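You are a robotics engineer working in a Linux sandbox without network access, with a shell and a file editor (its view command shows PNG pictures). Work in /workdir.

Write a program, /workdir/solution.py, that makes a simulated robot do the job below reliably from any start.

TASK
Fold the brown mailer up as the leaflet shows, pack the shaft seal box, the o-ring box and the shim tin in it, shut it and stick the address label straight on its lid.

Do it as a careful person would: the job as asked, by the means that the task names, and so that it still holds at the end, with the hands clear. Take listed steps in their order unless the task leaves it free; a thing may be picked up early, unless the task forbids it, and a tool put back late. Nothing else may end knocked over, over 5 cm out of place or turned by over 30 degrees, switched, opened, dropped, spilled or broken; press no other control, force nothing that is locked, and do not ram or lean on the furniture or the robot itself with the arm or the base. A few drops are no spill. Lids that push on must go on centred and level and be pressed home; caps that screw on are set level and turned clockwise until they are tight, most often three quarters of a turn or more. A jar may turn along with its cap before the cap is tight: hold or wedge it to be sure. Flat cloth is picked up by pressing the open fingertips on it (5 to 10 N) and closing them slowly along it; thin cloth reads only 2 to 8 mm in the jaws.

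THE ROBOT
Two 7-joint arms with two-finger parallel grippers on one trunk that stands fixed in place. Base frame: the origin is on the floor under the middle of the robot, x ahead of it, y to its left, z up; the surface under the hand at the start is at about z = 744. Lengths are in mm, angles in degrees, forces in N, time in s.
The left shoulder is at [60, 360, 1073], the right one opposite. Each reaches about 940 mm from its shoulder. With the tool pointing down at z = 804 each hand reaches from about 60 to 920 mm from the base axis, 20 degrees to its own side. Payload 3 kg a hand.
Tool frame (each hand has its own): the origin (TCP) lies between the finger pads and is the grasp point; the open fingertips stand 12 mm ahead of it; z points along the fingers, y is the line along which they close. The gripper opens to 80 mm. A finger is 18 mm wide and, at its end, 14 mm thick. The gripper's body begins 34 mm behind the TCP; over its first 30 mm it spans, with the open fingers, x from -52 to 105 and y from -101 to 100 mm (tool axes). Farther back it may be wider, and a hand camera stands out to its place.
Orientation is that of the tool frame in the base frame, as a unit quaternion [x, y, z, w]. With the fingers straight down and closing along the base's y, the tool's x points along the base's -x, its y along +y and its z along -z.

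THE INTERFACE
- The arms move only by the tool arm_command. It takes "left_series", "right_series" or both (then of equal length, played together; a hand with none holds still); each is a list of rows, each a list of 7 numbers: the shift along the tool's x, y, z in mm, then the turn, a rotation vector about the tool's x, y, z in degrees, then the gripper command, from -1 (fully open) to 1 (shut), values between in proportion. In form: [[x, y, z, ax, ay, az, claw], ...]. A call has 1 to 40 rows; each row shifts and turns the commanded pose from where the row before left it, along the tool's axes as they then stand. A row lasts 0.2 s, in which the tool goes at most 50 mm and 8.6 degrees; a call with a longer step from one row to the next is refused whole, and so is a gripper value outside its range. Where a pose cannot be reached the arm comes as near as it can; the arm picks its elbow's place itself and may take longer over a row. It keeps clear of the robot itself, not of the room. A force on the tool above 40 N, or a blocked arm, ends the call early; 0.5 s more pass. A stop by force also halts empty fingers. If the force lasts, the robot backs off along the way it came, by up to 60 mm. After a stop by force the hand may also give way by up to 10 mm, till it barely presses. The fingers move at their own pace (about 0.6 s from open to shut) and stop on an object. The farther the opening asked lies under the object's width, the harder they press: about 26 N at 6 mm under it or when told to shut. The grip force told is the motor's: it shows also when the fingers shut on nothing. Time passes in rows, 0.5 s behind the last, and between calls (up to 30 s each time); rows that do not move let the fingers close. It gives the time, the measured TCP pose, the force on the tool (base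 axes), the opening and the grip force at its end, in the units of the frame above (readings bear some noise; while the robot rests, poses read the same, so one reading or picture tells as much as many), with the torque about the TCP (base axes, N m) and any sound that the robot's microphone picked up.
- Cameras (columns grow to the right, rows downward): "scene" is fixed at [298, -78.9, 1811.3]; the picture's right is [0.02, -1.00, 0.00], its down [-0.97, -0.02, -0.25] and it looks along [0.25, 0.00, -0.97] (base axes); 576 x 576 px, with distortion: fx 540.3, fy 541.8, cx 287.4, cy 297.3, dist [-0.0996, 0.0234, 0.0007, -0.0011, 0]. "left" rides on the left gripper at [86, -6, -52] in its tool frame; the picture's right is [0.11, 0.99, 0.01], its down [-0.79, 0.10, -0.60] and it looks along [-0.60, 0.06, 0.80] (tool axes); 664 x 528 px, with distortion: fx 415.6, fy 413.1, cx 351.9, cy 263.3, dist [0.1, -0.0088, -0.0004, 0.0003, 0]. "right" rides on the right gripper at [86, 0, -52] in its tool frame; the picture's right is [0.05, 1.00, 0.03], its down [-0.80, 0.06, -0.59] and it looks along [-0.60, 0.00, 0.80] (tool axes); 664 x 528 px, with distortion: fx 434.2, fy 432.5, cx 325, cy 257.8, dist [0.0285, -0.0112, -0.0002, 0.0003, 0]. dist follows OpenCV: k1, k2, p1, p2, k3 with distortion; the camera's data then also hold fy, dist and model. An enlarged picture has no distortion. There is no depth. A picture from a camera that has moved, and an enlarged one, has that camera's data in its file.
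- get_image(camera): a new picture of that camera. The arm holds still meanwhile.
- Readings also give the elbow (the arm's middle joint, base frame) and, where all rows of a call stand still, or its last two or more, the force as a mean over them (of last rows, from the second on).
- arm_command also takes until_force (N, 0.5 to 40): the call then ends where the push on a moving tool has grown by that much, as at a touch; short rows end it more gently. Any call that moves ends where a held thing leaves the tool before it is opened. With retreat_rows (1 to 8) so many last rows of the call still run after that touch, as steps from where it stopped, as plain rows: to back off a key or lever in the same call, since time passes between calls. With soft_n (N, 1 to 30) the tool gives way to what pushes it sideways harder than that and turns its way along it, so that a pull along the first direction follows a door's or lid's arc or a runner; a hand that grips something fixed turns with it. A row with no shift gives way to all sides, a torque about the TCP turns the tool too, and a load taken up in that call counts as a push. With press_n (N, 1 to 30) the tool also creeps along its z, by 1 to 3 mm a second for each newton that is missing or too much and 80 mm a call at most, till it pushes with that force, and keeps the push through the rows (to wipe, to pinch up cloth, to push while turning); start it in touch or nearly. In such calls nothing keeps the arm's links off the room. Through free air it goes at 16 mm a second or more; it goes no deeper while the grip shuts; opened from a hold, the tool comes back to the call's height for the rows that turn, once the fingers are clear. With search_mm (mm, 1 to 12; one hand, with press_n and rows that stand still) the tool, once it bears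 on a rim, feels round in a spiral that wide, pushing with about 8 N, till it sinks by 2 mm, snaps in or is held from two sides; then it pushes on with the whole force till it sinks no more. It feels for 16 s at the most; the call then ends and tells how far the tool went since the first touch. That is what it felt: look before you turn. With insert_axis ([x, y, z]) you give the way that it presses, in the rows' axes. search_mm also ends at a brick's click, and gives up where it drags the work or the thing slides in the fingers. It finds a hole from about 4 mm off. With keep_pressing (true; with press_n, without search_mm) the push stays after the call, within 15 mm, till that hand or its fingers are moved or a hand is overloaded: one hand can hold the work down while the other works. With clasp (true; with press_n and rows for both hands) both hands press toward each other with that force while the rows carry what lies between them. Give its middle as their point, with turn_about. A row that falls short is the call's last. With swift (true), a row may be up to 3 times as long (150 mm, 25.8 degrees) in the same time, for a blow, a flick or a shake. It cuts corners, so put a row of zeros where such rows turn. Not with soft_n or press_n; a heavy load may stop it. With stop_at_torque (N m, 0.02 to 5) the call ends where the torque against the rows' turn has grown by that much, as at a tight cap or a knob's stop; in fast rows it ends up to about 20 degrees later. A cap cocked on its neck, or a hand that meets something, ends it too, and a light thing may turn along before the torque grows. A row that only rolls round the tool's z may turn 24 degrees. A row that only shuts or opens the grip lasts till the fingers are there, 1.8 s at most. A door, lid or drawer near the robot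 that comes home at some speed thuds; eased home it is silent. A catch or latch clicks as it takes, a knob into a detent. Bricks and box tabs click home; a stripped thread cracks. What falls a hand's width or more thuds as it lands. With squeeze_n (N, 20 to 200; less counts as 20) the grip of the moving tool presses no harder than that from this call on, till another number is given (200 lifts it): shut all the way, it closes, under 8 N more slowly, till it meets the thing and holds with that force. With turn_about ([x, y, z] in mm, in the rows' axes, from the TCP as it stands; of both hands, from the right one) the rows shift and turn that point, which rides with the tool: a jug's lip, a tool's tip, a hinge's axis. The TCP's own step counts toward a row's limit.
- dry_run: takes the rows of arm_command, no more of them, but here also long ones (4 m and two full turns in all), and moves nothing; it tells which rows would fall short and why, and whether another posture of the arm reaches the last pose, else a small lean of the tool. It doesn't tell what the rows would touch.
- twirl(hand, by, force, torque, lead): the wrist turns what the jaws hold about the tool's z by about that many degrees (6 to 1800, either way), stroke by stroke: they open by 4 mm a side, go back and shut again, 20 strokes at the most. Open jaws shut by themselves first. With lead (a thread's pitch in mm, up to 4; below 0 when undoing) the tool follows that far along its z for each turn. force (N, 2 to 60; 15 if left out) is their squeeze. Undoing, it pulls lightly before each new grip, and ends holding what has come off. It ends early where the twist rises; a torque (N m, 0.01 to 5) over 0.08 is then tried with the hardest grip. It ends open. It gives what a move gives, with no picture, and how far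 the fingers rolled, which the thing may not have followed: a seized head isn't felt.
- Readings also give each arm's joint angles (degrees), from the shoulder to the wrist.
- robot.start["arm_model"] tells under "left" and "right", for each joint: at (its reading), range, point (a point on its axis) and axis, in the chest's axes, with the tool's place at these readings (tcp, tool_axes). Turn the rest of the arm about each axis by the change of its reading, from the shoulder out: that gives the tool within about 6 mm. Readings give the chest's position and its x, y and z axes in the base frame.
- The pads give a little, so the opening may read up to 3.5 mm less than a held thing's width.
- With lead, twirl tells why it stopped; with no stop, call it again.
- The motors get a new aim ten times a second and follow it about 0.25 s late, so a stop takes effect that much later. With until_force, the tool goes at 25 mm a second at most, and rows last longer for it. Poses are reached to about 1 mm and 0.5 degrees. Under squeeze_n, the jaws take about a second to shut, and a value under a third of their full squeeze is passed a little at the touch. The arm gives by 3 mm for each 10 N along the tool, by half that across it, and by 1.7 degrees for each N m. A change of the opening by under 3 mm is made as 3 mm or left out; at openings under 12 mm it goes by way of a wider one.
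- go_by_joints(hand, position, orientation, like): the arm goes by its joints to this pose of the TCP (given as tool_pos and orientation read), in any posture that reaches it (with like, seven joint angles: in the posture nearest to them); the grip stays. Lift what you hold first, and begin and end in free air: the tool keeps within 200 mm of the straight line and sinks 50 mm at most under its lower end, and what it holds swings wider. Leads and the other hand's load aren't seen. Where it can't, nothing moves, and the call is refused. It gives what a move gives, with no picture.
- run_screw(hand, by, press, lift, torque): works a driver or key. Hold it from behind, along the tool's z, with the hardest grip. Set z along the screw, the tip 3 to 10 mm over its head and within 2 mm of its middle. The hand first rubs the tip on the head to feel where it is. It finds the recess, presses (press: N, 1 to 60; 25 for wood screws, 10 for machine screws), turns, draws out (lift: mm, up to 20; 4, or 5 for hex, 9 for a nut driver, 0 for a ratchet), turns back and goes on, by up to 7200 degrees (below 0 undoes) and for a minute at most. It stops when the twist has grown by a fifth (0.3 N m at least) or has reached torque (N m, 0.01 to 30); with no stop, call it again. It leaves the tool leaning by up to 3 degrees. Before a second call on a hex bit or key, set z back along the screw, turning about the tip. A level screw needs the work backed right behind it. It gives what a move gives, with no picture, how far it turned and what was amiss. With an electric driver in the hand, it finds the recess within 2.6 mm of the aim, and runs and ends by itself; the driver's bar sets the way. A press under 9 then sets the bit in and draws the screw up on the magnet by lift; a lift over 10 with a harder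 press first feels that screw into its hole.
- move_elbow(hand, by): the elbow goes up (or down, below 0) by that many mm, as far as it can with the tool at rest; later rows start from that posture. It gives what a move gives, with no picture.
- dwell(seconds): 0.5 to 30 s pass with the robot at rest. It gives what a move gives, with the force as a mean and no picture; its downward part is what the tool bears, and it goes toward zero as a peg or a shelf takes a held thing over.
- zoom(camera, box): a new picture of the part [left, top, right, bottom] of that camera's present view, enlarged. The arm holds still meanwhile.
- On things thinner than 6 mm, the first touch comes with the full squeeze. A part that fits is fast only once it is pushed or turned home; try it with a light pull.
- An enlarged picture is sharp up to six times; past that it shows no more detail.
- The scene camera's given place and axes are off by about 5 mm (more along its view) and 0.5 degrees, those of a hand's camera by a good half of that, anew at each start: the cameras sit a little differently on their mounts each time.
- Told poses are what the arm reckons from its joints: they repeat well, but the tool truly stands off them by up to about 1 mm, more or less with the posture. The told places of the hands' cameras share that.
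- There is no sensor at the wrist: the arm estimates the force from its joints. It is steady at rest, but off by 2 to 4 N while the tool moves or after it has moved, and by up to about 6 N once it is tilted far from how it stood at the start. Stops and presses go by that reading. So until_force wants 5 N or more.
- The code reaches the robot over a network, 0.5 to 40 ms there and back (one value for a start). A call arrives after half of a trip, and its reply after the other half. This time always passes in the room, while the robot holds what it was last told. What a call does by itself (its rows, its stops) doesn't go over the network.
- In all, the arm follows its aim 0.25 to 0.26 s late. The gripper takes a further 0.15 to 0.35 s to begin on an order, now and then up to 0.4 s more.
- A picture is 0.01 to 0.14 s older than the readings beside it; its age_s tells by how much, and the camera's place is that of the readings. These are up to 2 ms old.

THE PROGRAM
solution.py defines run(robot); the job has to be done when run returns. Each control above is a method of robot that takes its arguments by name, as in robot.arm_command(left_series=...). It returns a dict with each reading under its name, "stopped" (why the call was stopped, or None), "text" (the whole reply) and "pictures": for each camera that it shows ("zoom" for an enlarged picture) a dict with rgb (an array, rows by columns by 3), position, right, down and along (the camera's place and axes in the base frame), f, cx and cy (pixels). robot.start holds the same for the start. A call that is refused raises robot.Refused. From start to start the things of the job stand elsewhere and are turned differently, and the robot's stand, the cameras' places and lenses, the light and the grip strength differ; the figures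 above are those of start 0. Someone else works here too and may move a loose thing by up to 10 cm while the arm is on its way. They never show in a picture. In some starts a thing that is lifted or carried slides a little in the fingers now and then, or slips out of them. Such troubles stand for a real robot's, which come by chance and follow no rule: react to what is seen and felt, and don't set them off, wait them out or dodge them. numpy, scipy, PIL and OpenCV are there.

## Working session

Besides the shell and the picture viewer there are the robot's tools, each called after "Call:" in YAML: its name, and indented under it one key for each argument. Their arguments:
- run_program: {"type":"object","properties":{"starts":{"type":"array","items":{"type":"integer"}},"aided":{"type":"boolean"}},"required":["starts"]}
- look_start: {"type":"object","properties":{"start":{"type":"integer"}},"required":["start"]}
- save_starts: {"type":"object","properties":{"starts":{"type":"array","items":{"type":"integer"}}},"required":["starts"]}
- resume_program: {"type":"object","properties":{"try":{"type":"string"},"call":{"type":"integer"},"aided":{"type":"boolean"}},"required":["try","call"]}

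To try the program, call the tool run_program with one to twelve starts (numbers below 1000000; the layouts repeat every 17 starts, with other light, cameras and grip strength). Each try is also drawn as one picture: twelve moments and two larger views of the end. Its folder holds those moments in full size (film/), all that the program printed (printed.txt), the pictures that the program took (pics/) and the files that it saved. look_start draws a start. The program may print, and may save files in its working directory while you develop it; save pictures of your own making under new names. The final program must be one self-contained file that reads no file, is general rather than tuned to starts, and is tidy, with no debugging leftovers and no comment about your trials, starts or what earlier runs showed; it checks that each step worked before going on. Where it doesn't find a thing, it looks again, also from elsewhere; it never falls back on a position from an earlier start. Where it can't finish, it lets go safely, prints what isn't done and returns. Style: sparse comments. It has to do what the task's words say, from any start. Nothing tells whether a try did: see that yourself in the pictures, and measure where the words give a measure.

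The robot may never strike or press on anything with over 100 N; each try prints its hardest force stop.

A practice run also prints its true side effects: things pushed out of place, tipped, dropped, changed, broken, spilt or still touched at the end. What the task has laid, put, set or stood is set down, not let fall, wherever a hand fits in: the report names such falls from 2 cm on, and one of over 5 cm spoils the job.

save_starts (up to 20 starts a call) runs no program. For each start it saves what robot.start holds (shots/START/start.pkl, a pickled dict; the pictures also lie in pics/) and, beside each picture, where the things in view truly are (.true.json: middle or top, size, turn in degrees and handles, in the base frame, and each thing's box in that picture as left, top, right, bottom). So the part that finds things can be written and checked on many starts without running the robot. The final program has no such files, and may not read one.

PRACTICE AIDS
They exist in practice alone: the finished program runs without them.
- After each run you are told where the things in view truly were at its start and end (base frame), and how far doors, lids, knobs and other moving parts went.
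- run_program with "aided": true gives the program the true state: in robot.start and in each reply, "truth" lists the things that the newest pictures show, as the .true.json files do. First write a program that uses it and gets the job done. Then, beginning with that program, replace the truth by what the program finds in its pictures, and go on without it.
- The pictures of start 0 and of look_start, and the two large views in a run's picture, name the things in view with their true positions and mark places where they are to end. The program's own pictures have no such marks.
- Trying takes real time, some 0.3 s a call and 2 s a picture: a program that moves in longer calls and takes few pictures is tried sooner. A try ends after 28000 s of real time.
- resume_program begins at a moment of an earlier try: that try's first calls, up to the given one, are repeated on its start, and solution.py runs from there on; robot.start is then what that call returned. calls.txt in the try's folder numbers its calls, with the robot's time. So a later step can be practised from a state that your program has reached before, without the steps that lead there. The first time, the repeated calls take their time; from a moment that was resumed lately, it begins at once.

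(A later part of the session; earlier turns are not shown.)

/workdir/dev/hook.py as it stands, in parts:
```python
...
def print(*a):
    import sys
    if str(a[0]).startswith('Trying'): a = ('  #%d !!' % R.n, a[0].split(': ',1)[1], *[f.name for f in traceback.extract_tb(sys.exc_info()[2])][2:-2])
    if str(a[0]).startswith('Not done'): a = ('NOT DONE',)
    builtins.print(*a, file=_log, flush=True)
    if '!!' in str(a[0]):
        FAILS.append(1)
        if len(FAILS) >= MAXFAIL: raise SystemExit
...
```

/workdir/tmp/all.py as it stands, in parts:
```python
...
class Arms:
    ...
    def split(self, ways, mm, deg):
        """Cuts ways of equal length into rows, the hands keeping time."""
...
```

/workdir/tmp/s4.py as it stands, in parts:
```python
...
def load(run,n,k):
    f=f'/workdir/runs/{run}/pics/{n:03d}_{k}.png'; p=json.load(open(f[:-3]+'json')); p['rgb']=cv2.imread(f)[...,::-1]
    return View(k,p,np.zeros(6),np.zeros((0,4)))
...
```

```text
truly, parts that move: brown mailer left lid wing turns from 90 (shut) to 0 (open) degrees: 0 at the start, -0.5 to 148.4 on the way, 89.1 at the end; brown mailer left back ear turns from 90 (shut) to 0 (open) degrees: 0 at the start, -38.4 to 151 on the way, 89.5 at the end; brown mailer lid turns from 90 (shut) to 0 (open) degrees: -0 at the start, -117.1 to 91.5 on the way, 91.2 at the end; brown mailer left wall top turns from 90 (shut) to 0 (open) degrees: 0 at the start, 0 to 99.2 on the way, 89.2 at the end; brown mailer left outer wall turns from 90 (shut) to 0 (open) degrees: -0 at the start, -0 to 90.4 on the way, 89.6 at the end; brown mailer back wall turns from 90 (shut) to 0 (open) degrees: -0 at the start, -0.1 to 150.8 on the way, 91.1 at the end; brown mailer left inner wall turns from 90 (shut) to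 0 (open) degrees: 0 at the start, 0 to 102.8 on the way, 90.2 at the end; brown mailer tuck flap turns from 90 (shut) to 0 (open) degrees: -0 at the start, -1.7 to 133.4 on the way, 88.3 at the end

start 1039: the program ran to its end; ended at 980 s after 655 calls; force stops 0; side effects: none; picture: runs/122_start1039/film.png
truly, at the start (base frame, mm): brown mailer middle [507.0, 47.0, 738.0], turned -101.0 degrees; shaft seal box middle [405.0, 345.0, 746.0], turned -42.0 degrees; brown mailer inside top [511.0, 46.0, 739.0], turned -101.0 degrees; o-ring box middle [531.0, 398.0, 745.0], turned -133.0 degrees; shim tin middle [661.0, 312.0, 745.0], turned 175.0 degrees; address label middle [680.0, -230.0, 811.0], turned -50.0 degrees; brown mailer right back ear middle [572.0, -85.0, 738.0], turned to 0.0 degrees (shut 90.0, open 0.0); brown mailer right outer wall middle [483.0, -76.0, 738.0], turned to -0.0 degrees (shut 90.0, open 0.0); brown mailer right wall top middle [476.0, -110.0, 738.0], turned to 0.0 degrees (shut 90.0, open 0.0); brown mailer right lid wing middle [663.0, -92.0, 738.0], turned to 0.0 degrees (shut 90.0, open 0.0); brown mailer right inner wall middle [469.0, -144.0, 738.0], turned to 0.0 degrees (shut 90.0, open 0.0); label feeder middle [711.0, -204.0, 774.0], turned -50.0 degrees; brown mailer back wall middle [596.0, 29.0, 738.0], turned to -0.0 degrees (shut 90.0, open 0.0); brown mailer left inner wall middle [544.0, 237.0, 738.0], turned to 0.0 degrees (shut 90.0, open 0.0); brown mailer left front ear middle [442.0, 178.0, 738.0], turned to -0.0 degrees (shut 90.0, open 0.0); brown mailer left wall top middle [537.0, 203.0, 738.0], turned to 0.0 degrees (shut 90.0, open 0.0)
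truly, at the end (base frame, mm): brown mailer middle [526.0, 130.0, 738.0], turned -121.0 degrees; address label middle [517.0, 115.0, 800.0], turned -121.0 degrees; brown mailer left wall top middle [572.0, 207.0, 801.0], turned to 84.2 degrees (shut 90.0, open 0.0); brown mailer right wall top middle [480.0, 52.0, 802.0], turned to 80.0 degrees (shut 90.0, open 0.0); brown mailer left outer wall middle [574.0, 210.0, 770.0], turned to 89.6 degrees (shut 90.0, open 0.0); brown mailer left lid wing middle [568.0, 199.0, 775.0], turned to 92.0 degrees (shut 90.0, open 0.0); brown mailer left inner wall middle [571.0, 204.0, 771.0], turned to 95.1 degrees (shut 90.0, open 0.0); label feeder middle [711.0, -204.0, 774.0], turned -50.0 degrees; brown mailer right outer wall middle [479.0, 50.0, 770.0], turned to 89.6 degrees (shut 90.0, open 0.0); brown mailer right lid wing middle [486.0, 60.0, 775.0], turned to 92.7 degrees (shut 90.0, open 0.0); brown mailer right inner wall middle [482.0, 56.0, 771.0], turned to 99.3 degrees (shut 90.0, open 0.0); brown mailer lid middle [527.0, 130.0, 799.0], turned to 91.1 degrees (shut 90.0, open 0.0); brown mailer front wall middle [475.0, 160.0, 769.0], turned to 89.2 degrees (shut 90.0, open 0.0); brown mailer tuck flap middle [478.0, 159.0, 768.0], turned to 88.5 degrees (shut 90.0, open 0.0); brown mailer back wall middle [577.0, 100.0, 770.0], turned to 91.2 degrees (shut 90.0, open 0.0)
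truly, parts that move: brown mailer right back ear turns from 90 (shut) to 0 (open) degrees: 0 at the start, -33.3 to 150.3 on the way, 89.5 at the end; brown mailer right outer wall turns from 90 (shut) to 0 (open) degrees: -0 at the start, -0.4 to 90.4 on the way, 89.6 at the end; brown mailer right wall top turns from 90 (shut) to 0 (open) degrees: 0 at the start, 0 to 98.1 on the way, 80 at the end; brown mailer right lid wing turns from 90 (shut) to 0 (open) degrees: 0 at the start, 0 to 157.5 on the way, 92.7 at the end; brown mailer right inner wall turns from 90 (shut) to 0 (open) degrees: 0 at the start, 0 to 111.6 on the way, 99.3 at the end; brown mailer back wall turns from 90 (shut) to 0 (open) degrees: -0 at the start, -0 to 149.5 on the way, 91.2 at the end; brown mailer left inner wall turns from 90 (shut) to 0 (open) degrees: 0 at the start, 0 to 97.3 on the way, 95.1 at the end; brown mailer left front ear turns from 90 (shut) to 0 (open) degrees: -0 at the start, -0 to 152 on the way, 89.5 at the end

start 1024: the program ran to its end; ended at 1024 s after 667 calls; force stops 0; side effects: none; picture: runs/122_start1024/film.png
truly, at the start (base frame, mm): brown mailer middle [380.0, -17.0, 735.0], turned -104.0 degrees; shaft seal box middle [433.0, 348.0, 743.0], turned 133.0 degrees; brown mailer inside top [384.0, -18.0, 737.0], turned -104.0 degrees; o-ring box middle [620.0, 299.0, 742.0], turned 139.0 degrees; shim tin middle [624.0, 193.0, 743.0], turned 170.0 degrees; address label middle [527.0, -319.0, 809.0], turned -120.0 degrees; label feeder middle [562.0, -339.0, 771.0], turned -120.0 degrees; brown mailer right lid wing middle [529.0, -162.0, 735.0], turned to 0.0 degrees (shut 90.0, open 0.0); mailer leaflet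 middle [840.0, -123.0, 866.0], turned -86.0 degrees; brown mailer tuck flap middle [637.0, -81.0, 735.0], turned to -0.0 degrees (shut 90.0, open 0.0); brown mailer lid middle [554.0, -60.0, 735.0], turned to -0.0 degrees (shut 90.0, open 0.0); brown mailer right back ear middle [438.0, -151.0, 735.0], turned to 0.0 degrees (shut 90.0, open 0.0); brown mailer left inner wall middle [427.0, 172.0, 735.0], turned to 0.0 degrees (shut 90.0, open 0.0); brown mailer back wall middle [468.0, -39.0, 735.0], turned to -0.0 degrees (shut 90.0, open 0.0); brown mailer left wall top middle [418.0, 138.0, 735.0], turned to 0.0 degrees (shut 90.0, open 0.0); brown mailer left lid wing middle [580.0, 42.0, 735.0], turned to 0.0 degrees (shut 90.0, open 0.0)
truly, at the end (base frame, mm): brown mailer middle [497.0, -51.0, 735.0], turned -107.0 degrees; address label middle [492.0, -70.0, 798.0], turned -107.0 degrees; label feeder middle [562.0, -340.0, 771.0], turned -120.0 degrees; brown mailer left wall top middle [524.0, 35.0, 799.0], turned to 84.8 degrees (shut 90.0, open 0.0); brown mailer right wall top middle [470.0, -137.0, 799.0], turned to 79.5 degrees (shut 90.0, open 0.0); brown mailer left outer wall middle [525.0, 38.0, 767.0], turned to 89.6 degrees (shut 90.0, open 0.0); brown mailer left lid wing middle [522.0, 27.0, 773.0], turned to 89.1 degrees (shut 90.0, open 0.0); brown mailer left inner wall middle [523.0, 31.0, 768.0], turned to 94.5 degrees (shut 90.0, open 0.0); brown mailer right outer wall middle [469.0, -140.0, 767.0], turned to 89.7 degrees (shut 90.0, open 0.0); brown mailer right lid wing middle [474.0, -129.0, 773.0], turned to 91.5 degrees (shut 90.0, open 0.0); brown mailer right inner wall middle [471.0, -134.0, 768.0], turned to 99.7 degrees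 (shut 90.0, open 0.0); brown mailer lid middle [497.0, -51.0, 796.0], turned to 91.3 degrees (shut 90.0, open 0.0); brown mailer front wall middle [440.0, -33.0, 766.0], turned to 89.4 degrees (shut 90.0, open 0.0); brown mailer tuck flap middle [443.0, -34.0, 766.0], turned to 88.3 degrees (shut 90.0, open 0.0); brown mailer back wall middle [553.0, -68.0, 767.0], turned to 91.0 degrees (shut 90.0, open 0.0)
truly, parts that move: brown mailer right lid wing turns from 90 (shut) to 0 (open) degrees: 0 at the start, 0 to 155.3 on the way, 91.5 at the end; brown mailer tuck flap turns from 90 (shut) to 0 (open) degrees: -0 at the start, -0 to 133.2 on the way, 88.3 at the end; brown mailer lid turns from 90 (shut) to 0 (open) degrees: -0 at the start, -117.3 to 91.5 on the way, 91.3 at the end; brown mailer right back ear turns from 90 (shut) to 0 (open) degrees: 0 at the start, -31.6 to 152.2 on the way, 89.5 at the end; brown mailer left inner wall turns from 90 (shut) to 0 (open) degrees: 0 at the start, 0 to 102.1 on the way, 94.5 at the end; brown mailer back wall turns from 90 (shut) to 0 (open) degrees: -0 at the start, -0 to 149.1 on the way, 91 at the end; brown mailer left wall top turns from 90 (shut) to 0 (open) degrees: 0 at the start, 0 to 98.5 on the way, 84.8 at the end; brown mailer left lid wing turns from 90 (shut) to 0 (open) degrees: 0 at the start, -0.1 to 152.5 on the way, 89.1 at the end

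start 1058: the program ran to its end; ended at 1060 s after 697 calls; force stops 0; side effects: none; picture: runs/122_start1058/film.png
truly, at the start (base frame, mm): brown mailer middle [380.0, -17.0, 735.0], turned -104.0 degrees; shaft seal box middle [433.0, 348.0, 743.0], turned 133.0 degrees; brown mailer inside top [384.0, -18.0, 737.0], turned -104.0 degrees; o-ring box middle [620.0, 299.0, 742.0], turned 139.0 degrees; shim tin middle [624.0, 193.0, 743.0], turned 170.0 degrees; address label middle [527.0, -319.0, 809.0], turned -120.0 degrees; brown mailer left inner wall middle [427.0, 172.0, 735.0], turned to 0.0 degrees (shut 90.0, open 0.0); brown mailer left wall top middle [418.0, 138.0, 735.0], turned to 0.0 degrees (shut 90.0, open 0.0); brown mailer left outer wall middle [410.0, 105.0, 735.0], turned to -0.0 degrees (shut 90.0, open 0.0); brown mailer left back ear middle [494.0, 74.0, 735.0], turned to 0.0 degrees (shut 90.0, open 0.0); brown mailer right lid wing middle [529.0, -162.0, 735.0], turned to 0.0 degrees (shut 90.0, open 0.0); brown mailer lid middle [554.0, -60.0, 735.0], turned to -0.0 degrees (shut 90.0, open 0.0); brown mailer back wall middle [468.0, -39.0, 735.0], turned to -0.0 degrees (shut 90.0, open 0.0); brown mailer right back ear middle [438.0, -151.0, 735.0], turned to 0.0 degrees (shut 90.0, open 0.0); brown mailer left front ear middle [321.0, 117.0, 735.0], turned to -0.0 degrees (shut 90.0, open 0.0); brown mailer left lid wing middle [580.0, 42.0, 735.0], turned to 0.0 degrees (shut 90.0, open 0.0)
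truly, at the end (base frame, mm): brown mailer middle [499.0, -51.0, 735.0], turned -106.0 degrees; address label middle [493.0, -70.0, 798.0], turned -106.0 degrees; label feeder middle [562.0, -339.0, 771.0], turned -120.0 degrees; brown mailer left wall top middle [524.0, 36.0, 799.0], turned to 84.9 degrees (shut 90.0, open 0.0); brown mailer right wall top middle [475.0, -138.0, 799.0], turned to 80.5 degrees (shut 90.0, open 0.0); brown mailer left outer wall middle [525.0, 39.0, 767.0], turned to 89.6 degrees (shut 90.0, open 0.0); brown mailer left lid wing middle [522.0, 28.0, 773.0], turned to 89.1 degrees (shut 90.0, open 0.0); brown mailer left inner wall middle [523.0, 32.0, 768.0], turned to 94.4 degrees (shut 90.0, open 0.0); brown mailer right outer wall middle [474.0, -141.0, 767.0], turned to 89.6 degrees (shut 90.0, open 0.0); brown mailer right lid wing middle [478.0, -130.0, 773.0], turned to 89.1 degrees (shut 90.0, open 0.0); brown mailer right inner wall middle [476.0, -134.0, 768.0], turned to 98.7 degrees (shut 90.0, open 0.0); brown mailer lid middle [500.0, -51.0, 796.0], turned to 91.1 degrees (shut 90.0, open 0.0); brown mailer front wall middle [442.0, -35.0, 766.0], turned to 89.2 degrees (shut 90.0, open 0.0); brown mailer tuck flap middle [445.0, -35.0, 766.0], turned to 88.5 degrees (shut 90.0, open 0.0); brown mailer back wall middle [556.0, -67.0, 767.0], turned to 91.2 degrees (shut 90.0, open 0.0)
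truly, parts that move: brown mailer left inner wall turns from 90 (shut) to 0 (open) degrees: 0 at the start, -0.1 to 109.6 on the way, 94.4 at the end; brown mailer left wall top turns from 90 (shut) to 0 (open) degrees: 0 at the start, 0 to 98.3 on the way, 84.9 at the end; brown mailer left outer wall turns from 90 (shut) to 0 (open) degrees: -0 at the start, -0 to 90.4 on the way, 89.6 at the end; brown mailer left back ear turns from 90 (shut) to 0 (open) degrees: 0 at the start, -36.6 to 155.7 on the way, 89.5 at the end; brown mailer right lid wing turns from 90 (shut) to 0 (open) degrees: 0 at the start, 0 to 148.9 on the way, 89.1 at the end; brown mailer lid turns from 90 (shut) to 0 (open) degrees: -0 at the start, -115.9 to 91.5 on the way, 91.1 at the end; brown mailer back wall turns from 90 (shut) to 0 (open) degrees: -0 at the start, -0.1 to 150.4 on the way, 91.2 at the end; brown mailer right back ear turns from 90 (shut) to 0 (open) degrees: 0 at the start, -36.6 to 151.9 on the way, 89.5 at the end

start 1000: the program ran to its end; ended at 965 s after 628 calls; force stops 0; side effects: none; picture: runs/122_start1000/film.png
truly, at the start (base frame, mm): brown mailer middle [509.0, -57.0, 746.0], turned -81.0 degrees; shaft seal box middle [648.0, 323.0, 754.0], turned 12.0 degrees; brown mailer inside top [512.0, -56.0, 747.0], turned -81.0 degrees; o-ring box middle [796.0, 110.0, 752.0], turned 170.0 degrees; shim tin middle [636.0, 228.0, 753.0], turned 161.0 degrees; address label middle [618.0, -300.0, 819.0], turned -106.0 degrees; brown mailer left inner wall middle [478.0, 135.0, 746.0], turned to 0.0 degrees (shut 90.0, open 0.0); brown mailer right outer wall middle [528.0, -180.0, 746.0], turned to -0.0 degrees (shut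 90.0, open 0.0); brown mailer right back ear middle [615.0, -158.0, 746.0], turned to 0.0 degrees (shut 90.0, open 0.0); brown mailer right wall top middle [533.0, -215.0, 746.0], turned to 0.0 degrees (shut 90.0, open 0.0); brown mailer right inner wall middle [539.0, -249.0, 746.0], turned to 0.0 degrees (shut 90.0, open 0.0); brown mailer left wall top middle [484.0, 101.0, 746.0], turned to 0.0 degrees (shut 90.0, open 0.0); label feeder middle [656.0, -311.0, 782.0], turned -106.0 degrees; brown mailer back wall middle [598.0, -43.0, 746.0], turned to -0.0 degrees (shut 90.0, open 0.0); brown mailer right front ear middle [439.0, -186.0, 746.0], turned to -0.0 degrees (shut 90.0, open 0.0); brown mailer left outer wall middle [489.0, 67.0, 746.0], turned to -0.0 degrees (shut 90.0, open 0.0)
truly, at the end (base frame, mm): brown mailer middle [524.0, 40.0, 746.0], turned -106.0 degrees; address label middle [519.0, 22.0, 808.0], turned -106.0 degrees; brown mailer left wall top middle [549.0, 126.0, 809.0], turned to 86.8 degrees (shut 90.0, open 0.0); label feeder middle [656.0, -311.0, 782.0], turned -106.0 degrees; brown mailer right wall top middle [499.0, -47.0, 809.0], turned to 79.8 degrees (shut 90.0, open 0.0); brown mailer left outer wall middle [550.0, 129.0, 778.0], turned to 89.6 degrees (shut 90.0, open 0.0); brown mailer left lid wing middle [548.0, 119.0, 783.0], turned to 89.1 degrees (shut 90.0, open 0.0); brown mailer left inner wall middle [548.0, 123.0, 778.0], turned to 92.5 degrees (shut 90.0, open 0.0); brown mailer right outer wall middle [498.0, -50.0, 778.0], turned to 89.6 degrees (shut 90.0, open 0.0); brown mailer right lid wing middle [502.0, -38.0, 783.0], turned to 92.3 degrees (shut 90.0, open 0.0); brown mailer right inner wall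 middle [500.0, -43.0, 779.0], turned to 99.4 degrees (shut 90.0, open 0.0); brown mailer lid middle [525.0, 39.0, 806.0], turned to 91.1 degrees (shut 90.0, open 0.0); brown mailer front wall middle [467.0, 56.0, 777.0], turned to 89.2 degrees (shut 90.0, open 0.0); brown mailer tuck flap middle [470.0, 55.0, 776.0], turned to 88.5 degrees (shut 90.0, open 0.0); brown mailer back wall middle [580.0, 23.0, 777.0], turned to 91.2 degrees (shut 90.0, open 0.0)
truly, parts that move: brown mailer left inner wall turns from 90 (shut) to 0 (open) degrees: 0 at the start, 0 to 97.1 on the way, 92.5 at the end; brown mailer right outer wall turns from 90 (shut) to 0 (open) degrees: -0 at the start, -0.1 to 90.4 on the way, 89.6 at the end; brown mailer right back ear turns from 90 (shut) to 0 (open) degrees: 0 at the start, -38.3 to 149.4 on the way, 89.5 at the end; brown mailer right wall top turns from 90 (shut) to 0 (open) degrees: 0 at the start, -0.1 to 97.5 on the way, 79.8 at the end; brown mailer right inner wall turns from 90 (shut) to 0 (open) degrees: 0 at the start, -0.1 to 110.6 on the way, 99.4 at the end; brown mailer left wall top turns from 90 (shut) to 0 (open) degrees: 0 at the start, -0.2 to 98.9 on the way, 86.8 at the end; brown mailer back wall turns from 90 (shut) to 0 (open) degrees: -0 at the start, -0 to 150.8 on the way, 91.2 at the end; brown mailer right front ear turns from 90 (shut) to 0 (open) degrees: -0 at the start, -0 to 152.7 on the way, 89.5 at the end

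start 1015: the program ran to its end; ended at 998 s after 651 calls; force stops 12, the hardest at 57 N; side effects: none; picture: runs/122_start1015/film.png
truly, at the start (base frame, mm): brown mailer middle [430.0, -71.0, 734.0], turned -106.0 degrees; shaft seal box middle [740.0, 35.0, 741.0], turned 50.0 degrees; brown mailer inside top [434.0, -72.0, 735.0], turned -106.0 degrees; o-ring box middle [686.0, 100.0, 741.0], turned -1.0 degrees; shim tin middle [547.0, 313.0, 741.0], turned -61.0 degrees; address label middle [523.0, -415.0, 807.0], turned -83.0 degrees; brown mailer left inner wall middle [483.0, 116.0, 734.0], turned to 0.0 degrees (shut 90.0, open 0.0); mailer leaflet middle [868.0, -224.0, 865.0], turned -104.0 degrees; brown mailer left wall top middle [473.0, 83.0, 734.0], turned to 0.0 degrees (shut 90.0, open 0.0); label feeder middle [563.0, -410.0, 770.0], turned -83.0 degrees; brown mailer right lid wing middle [575.0, -221.0, 734.0], turned to 0.0 degrees (shut 90.0, open 0.0); brown mailer left outer wall middle [464.0, 49.0, 734.0], turned to -0.0 degrees (shut 90.0, open 0.0); brown mailer tuck flap middle [685.0, -143.0, 734.0], turned to -0.0 degrees (shut 90.0, open 0.0); brown mailer lid middle [603.0, -119.0, 734.0], turned to -0.0 degrees (shut 90.0, open 0.0); brown mailer left back ear middle [547.0, 17.0, 734.0], turned to 0.0 degrees (shut 90.0, open 0.0); brown mailer left front ear middle [376.0, 65.0, 734.0], turned to -0.0 degrees (shut 90.0, open 0.0)
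truly, at the end (base frame, mm): brown mailer middle [528.0, 39.0, 734.0], turned -106.0 degrees; address label middle [522.0, -415.0, 807.0], turned -83.0 degrees; brown mailer left wall top middle [553.0, 126.0, 797.0], turned to 83.4 degrees (shut 90.0, open 0.0); label feeder middle [562.0, -410.0, 770.0], turned -83.0 degrees; brown mailer right wall top middle [503.0, -48.0, 797.0], turned to 80.5 degrees (shut 90.0, open 0.0); brown mailer left outer wall middle [554.0, 129.0, 766.0], turned to 89.6 degrees (shut 90.0, open 0.0); brown mailer left lid wing middle [552.0, 118.0, 771.0], turned to 89.9 degrees (shut 90.0, open 0.0); brown mailer left inner wall middle [552.0, 122.0, 767.0], turned to 95.9 degrees (shut 90.0, open 0.0); brown mailer right outer wall middle [502.0, -51.0, 766.0], turned to 89.6 degrees (shut 90.0, open 0.0); brown mailer right lid wing middle [506.0, -40.0, 771.0], turned to 90.2 degrees (shut 90.0, open 0.0); brown mailer right inner wall middle [504.0, -44.0, 767.0], turned to 98.7 degrees (shut 90.0, open 0.0); brown mailer lid middle [529.0, 39.0, 794.0], turned to 91.2 degrees (shut 90.0, open 0.0); brown mailer front wall middle [471.0, 55.0, 765.0], turned to 89.3 degrees (shut 90.0, open 0.0); brown mailer tuck flap middle [474.0, 55.0, 764.0], turned to 88.4 degrees (shut 90.0, open 0.0); brown mailer back wall middle [584.0, 23.0, 765.0], turned to 91.1 degrees (shut 90.0, open 0.0); mailer leaflet middle [868.0, -224.0, 865.0], turned -104.0 degrees
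truly, parts that move: brown mailer left inner wall turns from 90 (shut) to 0 (open) degrees: 0 at the start, 0 to 98.5 on the way, 95.9 at the end; brown mailer left wall top turns from 90 (shut) to 0 (open) degrees: 0 at the start, -0.2 to 99.4 on the way, 83.4 at the end; brown mailer right lid wing turns from 90 (shut) to 0 (open) degrees: 0 at the start, 0 to 153.9 on the way, 90.2 at the end; brown mailer left outer wall turns from 90 (shut) to 0 (open) degrees: -0 at the start, -0 to 90.4 on the way, 89.6 at the end; brown mailer tuck flap turns from 90 (shut) to 0 (open) degrees: -0 at the start, -0.6 to 133.1 on the way, 88.4 at the end; brown mailer lid turns from 90 (shut) to 0 (open) degrees: -0 at the start, -116.6 to 91.3 on the way, 91.2 at the end; brown mailer left back ear turns from 90 (shut) to 0 (open) degrees: 0 at the start, -31.5 to 158.5 on the way, 89.5 at the end; brown mailer left front ear turns from 90 (shut) to 0 (open) degrees: -0 at the start, -0 to 151.6 on the way, 89.5 at the end

start 1055: the program ran to its end; ended at 197 s after 133 calls; force stops 0; side effects: none; picture: runs/122_start1055/film.png
truly, at the start (base frame, mm): brown mailer middle [491.0, 109.0, 738.0], turned -174.0 degrees; shaft seal box middle [461.0, 314.0, 746.0], turned 170.0 degrees; brown mailer inside top [492.0, 105.0, 740.0], turned -174.0 degrees; o-ring box middle [638.0, 330.0, 746.0], turned -61.0 degrees; shim tin middle [386.0, 312.0, 746.0], turned -145.0 degrees; address label middle [342.0, -312.0, 812.0], turned -103.0 degrees; brown mailer left lid wing middle [615.0, -59.0, 738.0], turned to 0.0 degrees (shut 90.0, open 0.0); brown mailer tuck flap middle [520.0, -155.0, 738.0], turned to -0.0 degrees (shut 90.0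, open 0.0); brown mailer lid middle [511.0, -70.0, 738.0], turned to -0.0 degrees (shut 90.0, open 0.0); mailer leaflet middle [875.0, -54.0, 870.0], turned -98.0 degrees; brown mailer left back ear middle [616.0, 32.0, 738.0], turned to 0.0 degrees (shut 90.0, open 0.0); brown mailer back wall middle [501.0, 18.0, 738.0], turned to -0.0 degrees (shut 90.0, open 0.0); brown mailer front wall middle [482.0, 198.0, 738.0], turned to 0.0 degrees (shut 90.0, open 0.0); brown mailer right lid wing middle [406.0, -82.0, 738.0], turned to 0.0 degrees (shut 90.0, open 0.0); blue work t-shirt middle [574.0, 719.0, 779.0], its own corners (two of the hem, then the upper outer ends) [[440.0, 726.0, 739.0], [582.0, 734.0, 738.0], [471.0, 624.0, 741.0], [497.0, 781.0, 738.0]], the middle of its top edge [703.0, 679.0, 746.0], 13% lying open; brown mailer left front ear middle [597.0, 210.0, 738.0], turned to -0.0 degrees (shut 90.0, open 0.0)
truly, at the end (base frame, mm): brown mailer middle [491.0, 109.0, 738.0], turned -174.0 degrees; shaft seal box middle [461.0, 314.0, 746.0], turned 170.0 degrees; brown mailer inside top [492.0, 105.0, 740.0], turned -174.0 degrees; o-ring box middle [638.0, 330.0, 746.0], turned -61.0 degrees; shim tin middle [386.0, 312.0, 746.0], turned -145.0 degrees; address label middle [342.0, -312.0, 812.0], turned -103.0 degrees; label feeder middle [382.0, -321.0, 774.0], turned -103.0 degrees; brown mailer tuck flap middle [520.0, -155.0, 738.0], turned to -0.0 degrees (shut 90.0, open 0.0); brown mailer right lid wing middle [406.0, -82.0, 738.0], turned to 0.0 degrees (shut 90.0, open 0.0); brown mailer lid middle [511.0, -70.0, 738.0], turned to -0.0 degrees (shut 90.0, open 0.0); brown mailer front wall middle [482.0, 198.0, 738.0], turned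 to 0.0 degrees (shut 90.0, open 0.0); brown mailer right front ear middle [366.0, 185.0, 738.0], turned to -0.0 degrees (shut 90.0, open 0.0); brown mailer left front ear middle [597.0, 210.0, 738.0], turned to -0.0 degrees (shut 90.0, open 0.0); brown mailer left lid wing middle [615.0, -59.0, 738.0], turned to 0.0 degrees (shut 90.0, open 0.0); brown mailer right back ear middle [385.0, 7.0, 738.0], turned to 0.0 degrees (shut 90.0, open 0.0); brown mailer back wall middle [501.0, 18.0, 738.0], turned to -0.0 degrees (shut 90.0, open 0.0)
truly, parts that move: brown mailer left lid wing turns from 90 (shut) to 0 (open) degrees: 0 at the start, 0 to 0 on the way, 0 at the end; brown mailer tuck flap turns from 90 (shut) to 0 (open) degrees: -0 at the start, -0 to -0 on the way, -0 at the end; brown mailer lid turns from 90 (shut) to 0 (open) degrees: -0 at the start, -0 to -0 on the way, -0 at the end; brown mailer left back ear turns from 90 (shut) to 0 (open) degrees: 0 at the start, 0 to 0 on the way, 0 at the end; brown mailer back wall turns from 90 (shut) to 0 (open) degrees: -0 at the start, -0 to -0 on the way, -0 at the end; brown mailer front wall turns from 90 (shut) to 0 (open) degrees: 0 at the start, 0 to 0 on the way, 0 at the end; brown mailer right lid wing turns from 90 (shut) to 0 (open) degrees: 0 at the start, 0 to 0 on the way, 0 at the end; brown mailer left front ear turns from 90 (shut) to 0 (open) degrees: -0 at the start, -0 to -0 on the way, -0 at the end

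start 700004: the program ran to its end; ended at 995 s after 644 calls; force stops 0; side effects: none; picture: runs/122_start700004/film.png
truly, at the start (base frame, mm): brown mailer middle [430.0, -71.0, 734.0], turned -106.0 degrees; shaft seal box middle [740.0, 35.0, 741.0], turned 50.0 degrees; brown mailer inside top [434.0, -72.0, 735.0], turned -106.0 degrees; o-ring box middle [686.0, 101.0, 741.0], turned -1.0 degrees; shim tin middle [547.0, 313.0, 741.0], turned -61.0 degrees; address label middle [523.0, -415.0, 807.0], turned -83.0 degrees; brown mailer right lid wing middle [575.0, -221.0, 734.0], turned to 0.0 degrees (shut 90.0, open 0.0); brown mailer left inner wall middle [483.0, 116.0, 734.0], turned to 0.0 degrees (shut 90.0, open 0.0); brown mailer right back ear middle [485.0, -207.0, 734.0], turned to 0.0 degrees (shut 90.0, open 0.0); label feeder middle [563.0, -410.0, 770.0], turned -83.0 degrees; brown mailer left wall top middle [473.0, 83.0, 734.0], turned to 0.0 degrees (shut 90.0, open 0.0); brown mailer lid middle [603.0, -119.0, 734.0], turned to -0.0 degrees (shut 90.0, open 0.0); brown mailer left back ear middle [547.0, 17.0, 734.0], turned to 0.0 degrees (shut 90.0, open 0.0); brown mailer tuck flap middle [685.0, -142.0, 734.0], turned to -0.0 degrees (shut 90.0, open 0.0); brown mailer left outer wall middle [464.0, 50.0, 734.0], turned to -0.0 degrees (shut 90.0, open 0.0); brown mailer back wall middle [517.0, -95.0, 734.0], turned to -0.0 degrees (shut 90.0, open 0.0)
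truly, at the end (base frame, mm): brown mailer middle [497.0, 40.0, 734.0], turned -122.0 degrees; address label middle [486.0, 23.0, 796.0], turned -122.0 degrees; brown mailer left wall top middle [545.0, 117.0, 797.0], turned to 81.4 degrees (shut 90.0, open 0.0); label feeder middle [563.0, -410.0, 770.0], turned -83.0 degrees; brown mailer right wall top middle [450.0, -36.0, 797.0], turned to 80.4 degrees (shut 90.0, open 0.0); brown mailer left lid wing middle [541.0, 110.0, 771.0], turned to 89.9 degrees (shut 90.0, open 0.0); brown mailer left outer wall middle [546.0, 120.0, 766.0], turned to 89.6 degrees (shut 90.0, open 0.0); brown mailer left inner wall middle [543.0, 114.0, 767.0], turned to 97.8 degrees (shut 90.0, open 0.0); brown mailer right outer wall middle [448.0, -39.0, 766.0], turned to 89.6 degrees (shut 90.0, open 0.0); brown mailer right lid wing middle [456.0, -29.0, 771.0], turned to 92.4 degrees (shut 90.0, open 0.0); brown mailer right inner wall middle [452.0, -33.0, 767.0], turned to 98.8 degrees (shut 90.0, open 0.0); brown mailer lid middle [498.0, 40.0, 794.0], turned to 91.3 degrees (shut 90.0, open 0.0); brown mailer front wall middle [447.0, 71.0, 765.0], turned to 89.4 degrees (shut 90.0, open 0.0); brown mailer tuck flap middle [449.0, 70.0, 764.0], turned to 88.3 degrees (shut 90.0, open 0.0); brown mailer back wall middle [547.0, 10.0, 765.0], turned to 91.0 degrees (shut 90.0, open 0.0)
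truly, parts that move: brown mailer right lid wing turns from 90 (shut) to 0 (open) degrees: 0 at the start, 0 to 157.3 on the way, 92.4 at the end; brown mailer left inner wall turns from 90 (shut) to 0 (open) degrees: 0 at the start, 0 to 100.5 on the way, 97.8 at the end; brown mailer right back ear turns from 90 (shut) to 0 (open) degrees: 0 at the start, -36.7 to 150 on the way, 89.5 at the end; brown mailer left wall top turns from 90 (shut) to 0 (open) degrees: 0 at the start, -0.2 to 99 on the way, 81.4 at the end; brown mailer lid turns from 90 (shut) to 0 (open) degrees: -0 at the start, -115.8 to 91.5 on the way, 91.3 at the end; brown mailer left back ear turns from 90 (shut) to 0 (open) degrees: 0 at the start, -36.7 to 155.5 on the way, 89.5 at the end; brown mailer tuck flap turns from 90 (shut) to 0 (open) degrees: -0 at the start, -0.7 to 133.5 on the way, 88.3 at the end; brown mailer left outer wall turns from 90 (shut) to 0 (open) degrees: -0 at the start, -0 to 90.4 on the way, 89.6 at the end

start 700007: the program ran to its end; ended at 928 s after 618 calls; force stops 0; side effects: none; picture: runs/122_start700007/film.png
truly, at the start (base frame, mm): brown mailer middle [474.0, 75.0, 745.0], turned -68.0 degrees; shaft seal box middle [616.0, 368.0, 752.0], turned 80.0 degrees; brown mailer inside top [478.0, 76.0, 746.0], turned -68.0 degrees; o-ring box middle [499.0, 524.0, 752.0], turned 4.0 degrees; shim tin middle [378.0, 438.0, 752.0], turned 157.0 degrees; address label middle [635.0, -177.0, 819.0], turned -94.0 degrees; brown mailer right outer wall middle [522.0, -41.0, 745.0], turned to -0.0 degrees (shut 90.0, open 0.0); brown mailer right front ear middle [436.0, -67.0, 745.0], turned to -0.0 degrees (shut 90.0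, open 0.0); brown mailer right wall top middle [535.0, -73.0, 745.0], turned to 0.0 degrees (shut 90.0, open 0.0); brown mailer right inner wall middle [548.0, -105.0, 745.0], turned to 0.0 degrees (shut 90.0, open 0.0); brown mailer front wall middle [391.0, 40.0, 745.0], turned to 0.0 degrees (shut 90.0, open 0.0); brown mailer right back ear middle [601.0, 1.0, 745.0], turned to 0.0 degrees (shut 90.0, open 0.0); brown mailer back wall middle [558.0, 109.0, 745.0], turned to -0.0 degrees (shut 90.0, open 0.0); label feeder middle [676.0, -180.0, 781.0], turned -94.0 degrees; brown mailer left inner wall middle [400.0, 254.0, 745.0], turned to 0.0 degrees (shut 90.0, open 0.0); brown mailer right lid wing middle [681.0, 46.0, 745.0], turned to 0.0 degrees (shut 90.0, open 0.0)
truly, at the end (base frame, mm): brown mailer middle [525.0, 37.0, 745.0], turned -106.0 degrees; address label middle [517.0, 18.0, 807.0], turned -106.0 degrees; brown mailer left wall top middle [550.0, 124.0, 809.0], turned to 81.9 degrees (shut 90.0, open 0.0); brown mailer right wall top middle [499.0, -50.0, 809.0], turned to 80.5 degrees (shut 90.0, open 0.0); label feeder middle [676.0, -180.0, 781.0], turned -94.0 degrees; brown mailer left outer wall middle [551.0, 127.0, 777.0], turned to 89.6 degrees (shut 90.0, open 0.0); brown mailer left lid wing middle [548.0, 115.0, 782.0], turned to 90.4 degrees (shut 90.0, open 0.0); brown mailer left inner wall middle [549.0, 120.0, 778.0], turned to 97.4 degrees (shut 90.0, open 0.0); brown mailer right outer wall middle [498.0, -53.0, 777.0], turned to 89.6 degrees (shut 90.0, open 0.0); brown mailer right lid wing middle [502.0, -41.0, 782.0], turned to 91.7 degrees (shut 90.0, open 0.0); brown mailer right inner wall middle [500.0, -46.0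, 778.0], turned to 98.7 degrees (shut 90.0, open 0.0); brown mailer lid middle [525.0, 37.0, 806.0], turned to 91.2 degrees (shut 90.0, open 0.0); brown mailer front wall middle [468.0, 54.0, 776.0], turned to 89.3 degrees (shut 90.0, open 0.0); brown mailer tuck flap middle [470.0, 53.0, 775.0], turned to 88.4 degrees (shut 90.0, open 0.0); brown mailer back wall middle [581.0, 21.0, 777.0], turned to 91.1 degrees (shut 90.0, open 0.0)
truly, parts that move: brown mailer right outer wall turns from 90 (shut) to 0 (open) degrees: -0 at the start, -2 to 90.4 on the way, 89.6 at the end; brown mailer right front ear turns from 90 (shut) to 0 (open) degrees: -0 at the start, -0 to 153.1 on the way, 89.5 at the end; brown mailer right wall top turns from 90 (shut) to 0 (open) degrees: 0 at the start, -0.2 to 98.9 on the way, 80.5 at the end; brown mailer right inner wall turns from 90 (shut) to 0 (open) degrees: 0 at the start, 0 to 110.3 on the way, 98.7 at the end; brown mailer front wall turns from 90 (shut) to 0 (open) degrees: 0 at the start, 0 to 128.1 on the way, 89.3 at the end; brown mailer right back ear turns from 90 (shut) to 0 (open) degrees: 0 at the start, -36.6 to 153.7 on the way, 89.5 at the end; brown mailer back wall turns from 90 (shut) to 0 (open) degrees: -0 at the start, -0.1 to 150.3 on the way, 91.1 at the end; brown mailer left inner wall turns from 90 (shut) to 0 (open) degrees: 0 at the start, -0.1 to 109.8 on the way, 97.4 at the end

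start 1080: the program ran to its end; ended at 1080 s after 722 calls; force stops 0; side effects: none; picture: runs/122_start1080/film.png
truly, at the start (base frame, mm): brown mailer middle [428.0, 21.0, 747.0], turned -133.0 degrees; shaft seal box middle [662.0, 98.0, 755.0], turned -39.0 degrees; brown mailer inside top [431.0, 19.0, 749.0], turned -133.0 degrees; o-ring box middle [685.0, 197.0, 754.0], turned 125.0 degrees; shim tin middle [496.0, 338.0, 754.0], turned -146.0 degrees; address label middle [561.0, -312.0, 821.0], turned -131.0 degrees; brown mailer tuck flap middle [622.0, -158.0, 747.0], turned to -0.0 degrees (shut 90.0, open 0.0); mailer leaflet middle [870.0, -140.0, 878.0], turned -103.0 degrees; brown mailer lid middle [560.0, -100.0, 747.0], turned to -0.0 degrees (shut 90.0, open 0.0); brown mailer left lid wing middle [632.0, -23.0, 747.0], turned to 0.0 degrees (shut 90.0, open 0.0); label feeder middle [592.0, -338.0, 783.0], turned -131.0 degrees; brown mailer right lid wing middle [489.0, -178.0, 747.0], turned to 0.0 degrees (shut 90.0, open 0.0); brown mailer left front ear middle [441.0, 167.0, 747.0], turned to -0.0 degrees (shut 90.0, open 0.0); brown mailer back wall middle [495.0, -40.0, 747.0], turned to -0.0 degrees (shut 90.0, open 0.0); brown mailer left back ear middle [572.0, 46.0, 747.0], turned to 0.0 degrees (shut 90.0, open 0.0); brown mailer left inner wall middle [560.0, 164.0, 747.0], turned to 0.0 degrees (shut 90.0, open 0.0)
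truly, at the end (base frame, mm): brown mailer middle [529.0, 38.0, 747.0], turned -105.0 degrees; address label middle [523.0, 22.0, 809.0], turned -106.0 degrees; label feeder middle [592.0, -338.0, 783.0], turned -131.0 degrees; brown mailer left wall top middle [553.0, 125.0, 811.0], turned to 81.0 degrees (shut 90.0, open 0.0); brown mailer right wall top middle [506.0, -49.0, 811.0], turned to 80.7 degrees (shut 90.0, open 0.0); brown mailer left outer wall middle [553.0, 128.0, 779.0], turned to 89.6 degrees (shut 90.0, open 0.0); brown mailer left lid wing middle [551.0, 116.0, 784.0], turned to 90.7 degrees (shut 90.0, open 0.0); brown mailer left inner wall middle [552.0, 121.0, 780.0], turned to 98.3 degrees (shut 90.0, open 0.0); brown mailer right outer wall middle [505.0, -53.0, 779.0], turned to 89.6 degrees (shut 90.0, open 0.0); brown mailer right lid wing middle [509.0, -40.0, 784.0], turned to 93.3 degrees (shut 90.0, open 0.0); brown mailer right inner wall middle [507.0, -46.0, 780.0], turned to 98.5 degrees (shut 90.0, open 0.0); brown mailer lid middle [530.0, 38.0, 808.0], turned to 91.4 degrees (shut 90.0, open 0.0); brown mailer front wall middle [472.0, 53.0, 778.0], turned to 89.4 degrees (shut 90.0, open 0.0); brown mailer tuck flap middle [475.0, 52.0, 777.0], turned to 88.2 degrees (shut 90.0, open 0.0); brown mailer back wall middle [586.0, 23.0, 779.0], turned to 90.8 degrees (shut 90.0, open 0.0); mailer leaflet middle [870.0, -140.0, 878.0], turned -103.0 degrees
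truly, parts that move: brown mailer tuck flap turns from 90 (shut) to 0 (open) degrees: -0 at the start, -0.3 to 133.7 on the way, 88.2 at the end; brown mailer lid turns from 90 (shut) to 0 (open) degrees: -0 at the start, -117.7 to 91.5 on the way, 91.4 at the end; brown mailer left lid wing turns from 90 (shut) to 0 (open) degrees: 0 at the start, -0.2 to 156.6 on the way, 90.7 at the end; brown mailer right lid wing turns from 90 (shut) to 0 (open) degrees: 0 at the start, 0 to 158.3 on the way, 93.3 at the end; brown mailer left front ear turns from 90 (shut) to 0 (open) degrees: -0 at the start, -0 to 153.8 on the way, 89.5 at the end; brown mailer back wall turns from 90 (shut) to 0 (open) degrees: -0 at the start, -0.1 to 150.1 on the way, 90.8 at the end; brown mailer left back ear turns from 90 (shut) to 0 (open) degrees: 0 at the start, -35.6 to 156.4 on the way, 89.5 at the end; brown mailer left inner wall turns from 90 (shut) to 0 (open) degrees: 0 at the start, 0 to 109.9 on the way, 98.3 at the end
```

```bash
cd /workdir && for r in 830012 1015 1055; do echo == $r; grep -v " look \| route " runs/122_start$r/log.txt | cut -c1-130 | grep -v "^\[[2-9]\|^\[1[01]" | head -22; done; python3 - <<'EOF'
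import pickle,glob,numpy as np
np.set_printoptions(precision=0,suppress=True,linewidth=200)
def yaw(T): return np.degrees(np.arctan2(T[1,0],T[0,0]))
for f in sorted(glob.glob('runs/122*/state_1.pkl')):
    S=pickle.load(open(f,'rb'))
    print(f.split('/')[1],'table',S['table'][:2,3],yaw(S['table']).round(1),'label',S['things'][3][0][:3,3],yaw(S['things'][3][0]).round(),'leaflet',S['fix']['leaflet'][1][:3,3],np.ptp(S['fix']['leaflet'][0],axis=0)[1].round())
from PIL import Image, ImageDraw
W=Image.new('RGB',(1500,1000))
for i,r in enumerate((830012,1015,1055)):
    for j,f in enumerate(sorted(glob.glob(f'runs/122_start{r}/pics/*_scene.png'))[1:3]): W.paste(Image.open(f).resize((500,500)),(500*i,500*j))
W.save('tmp/a.png')
EOF
```

```text
== 830012
[0] #0 t0 
  #43 feel -0.3 z734.1/733.5
[1] #49 t88 (258,0,0) z733.8
  #56 aside shim tin (624,194,-0) -> (620,540,-0)
  #70 aside shaft seal box (433,348,43) -> (440,500,43)
  #87 feel -0.2 0.1 z733.8/733.5
  #143 aside o-ring box (620,299,138) -> (720,580,138)
  #155 aside shaft seal box (441,501,43) -> (520,520,43)
[12] #575 t930 
  #589 STOP row 5 (right hand): 45 N 
  #590 STOP row 11 (right hand): 42 N 
  #591 STOP row 10 (right hand): 41 N 
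  #592 STOP row 9 (right hand): 41 N 
  #592 !! an arm is blocked peel_label go
  #613 STOP row 3 (right hand): 46 N 
  #614 STOP row 10 (right hand): 40 N 
  #615 STOP row 10 (right hand): 43 N 
  #616 STOP row 9 (right hand): 40 N 
  #616 !! an arm is blocked peel_label go
  #637 STOP row 3 (right hand): 49 N 
  #638 STOP row 9 (right hand): 40 N 
  #639 STOP row 9 (right hand): 43 N 
== 1015
[0] #0 t0 
  #43 feel 1.5 z730.9/732.5
  #51 find shaft seal box 0.7702702702702703 err (3,2,0,-0) size (3,-2,1)
[1] #51 t84 (310,-69,-12) z732.4
  #58 aside shaft seal box (739,35,50) -> (740,460,50)
  #69 aside o-ring box (687,100,-1) -> (680,360,-1)
  #82 feel 0.4 0.1 z732.4/732.5
  #153 aside shim tin (547,313,0) -> (520,520,0)
  #164 aside o-ring box (679,362,-2) -> (600,460,-2)
[12] #594 t904 
  #604 STOP row 6 (right hand): 54 N 
  #605 STOP row 11 (right hand): 44 N 
  #606 STOP row 10 (right hand): 43 N 
  #607 STOP row 10 (right hand): 46 N 
  #607 !! an arm is blocked peel_label go
  #626 STOP row 6 (right hand): 46 N 
  #627 STOP row 11 (right hand): 46 N 
  #628 STOP row 12 (right hand): 46 N 
  #629 STOP row 11 (right hand): 48 N 
  #629 !! an arm is blocked peel_label go
  #644 STOP row 6 (right hand): 57 N 
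  #645 STOP row 12 (right hand): 47 N 
== 1055
[0] #0 t0 
  #45 !! the views of the blank do not agree calibrate
  #88 !! the views of the blank do not agree calibrate
  #131 !! the views of the blank do not agree calibrate
NOT DONE
end #133 t197 cpu 21 real 191
122_start1000 table [373. -73.] -11.0 label [ 618. -299.  819.] -106.0 leaflet [ 928. -122.  878.] 502.0
122_start1015 table [310. -69.] -12.5 label [ 522. -414.  807.] 97.0 leaflet [ 846. -230.  866.] 542.0
122_start1024 table [260.   0.] 0.0 label [ 526. -318.  809.] -120.0 leaflet [ 817. -119.  867.] 502.0
122_start1038 table [283. -22.] -4.5 label [ 344. -312.  812.] -103.0 leaflet [852. -54. 871.] 494.0
122_start1039 table [365.  45.] 7.0 label [ 680. -229.  811.] -50.0 leaflet [916.  87. 870.] 502.0
122_start1058 table [262.   2.] 0.5 label [ 526. -318.  809.] -120.0 leaflet [ 818. -116.  867.] 502.0
122_start1080 table [287. -74.] -14.5 label [ 560. -312.  821.] -131.0 leaflet [ 849. -128.  880.] 502.0
122_start1092 table [256.   0.] 0.0 label [ 524. -319.  809.] -121.0 leaflet [ 820. -138.  867.] 502.0
122_start700004 table [314. -70.] -12.5 label [ 522. -413.  807.] -83.0 leaflet [ 848. -210.  866.] 502.0
122_start700007 table [333.  77.] 13.0 label [ 636. -175.  819.] -94.0 leaflet [879. 178. 877.] 510.0
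122_start830012 table [258.   0.] 0.0 label [ 525. -320.  809.] 59.0 leaflet [ 822. -142.  867.] 494.0
```

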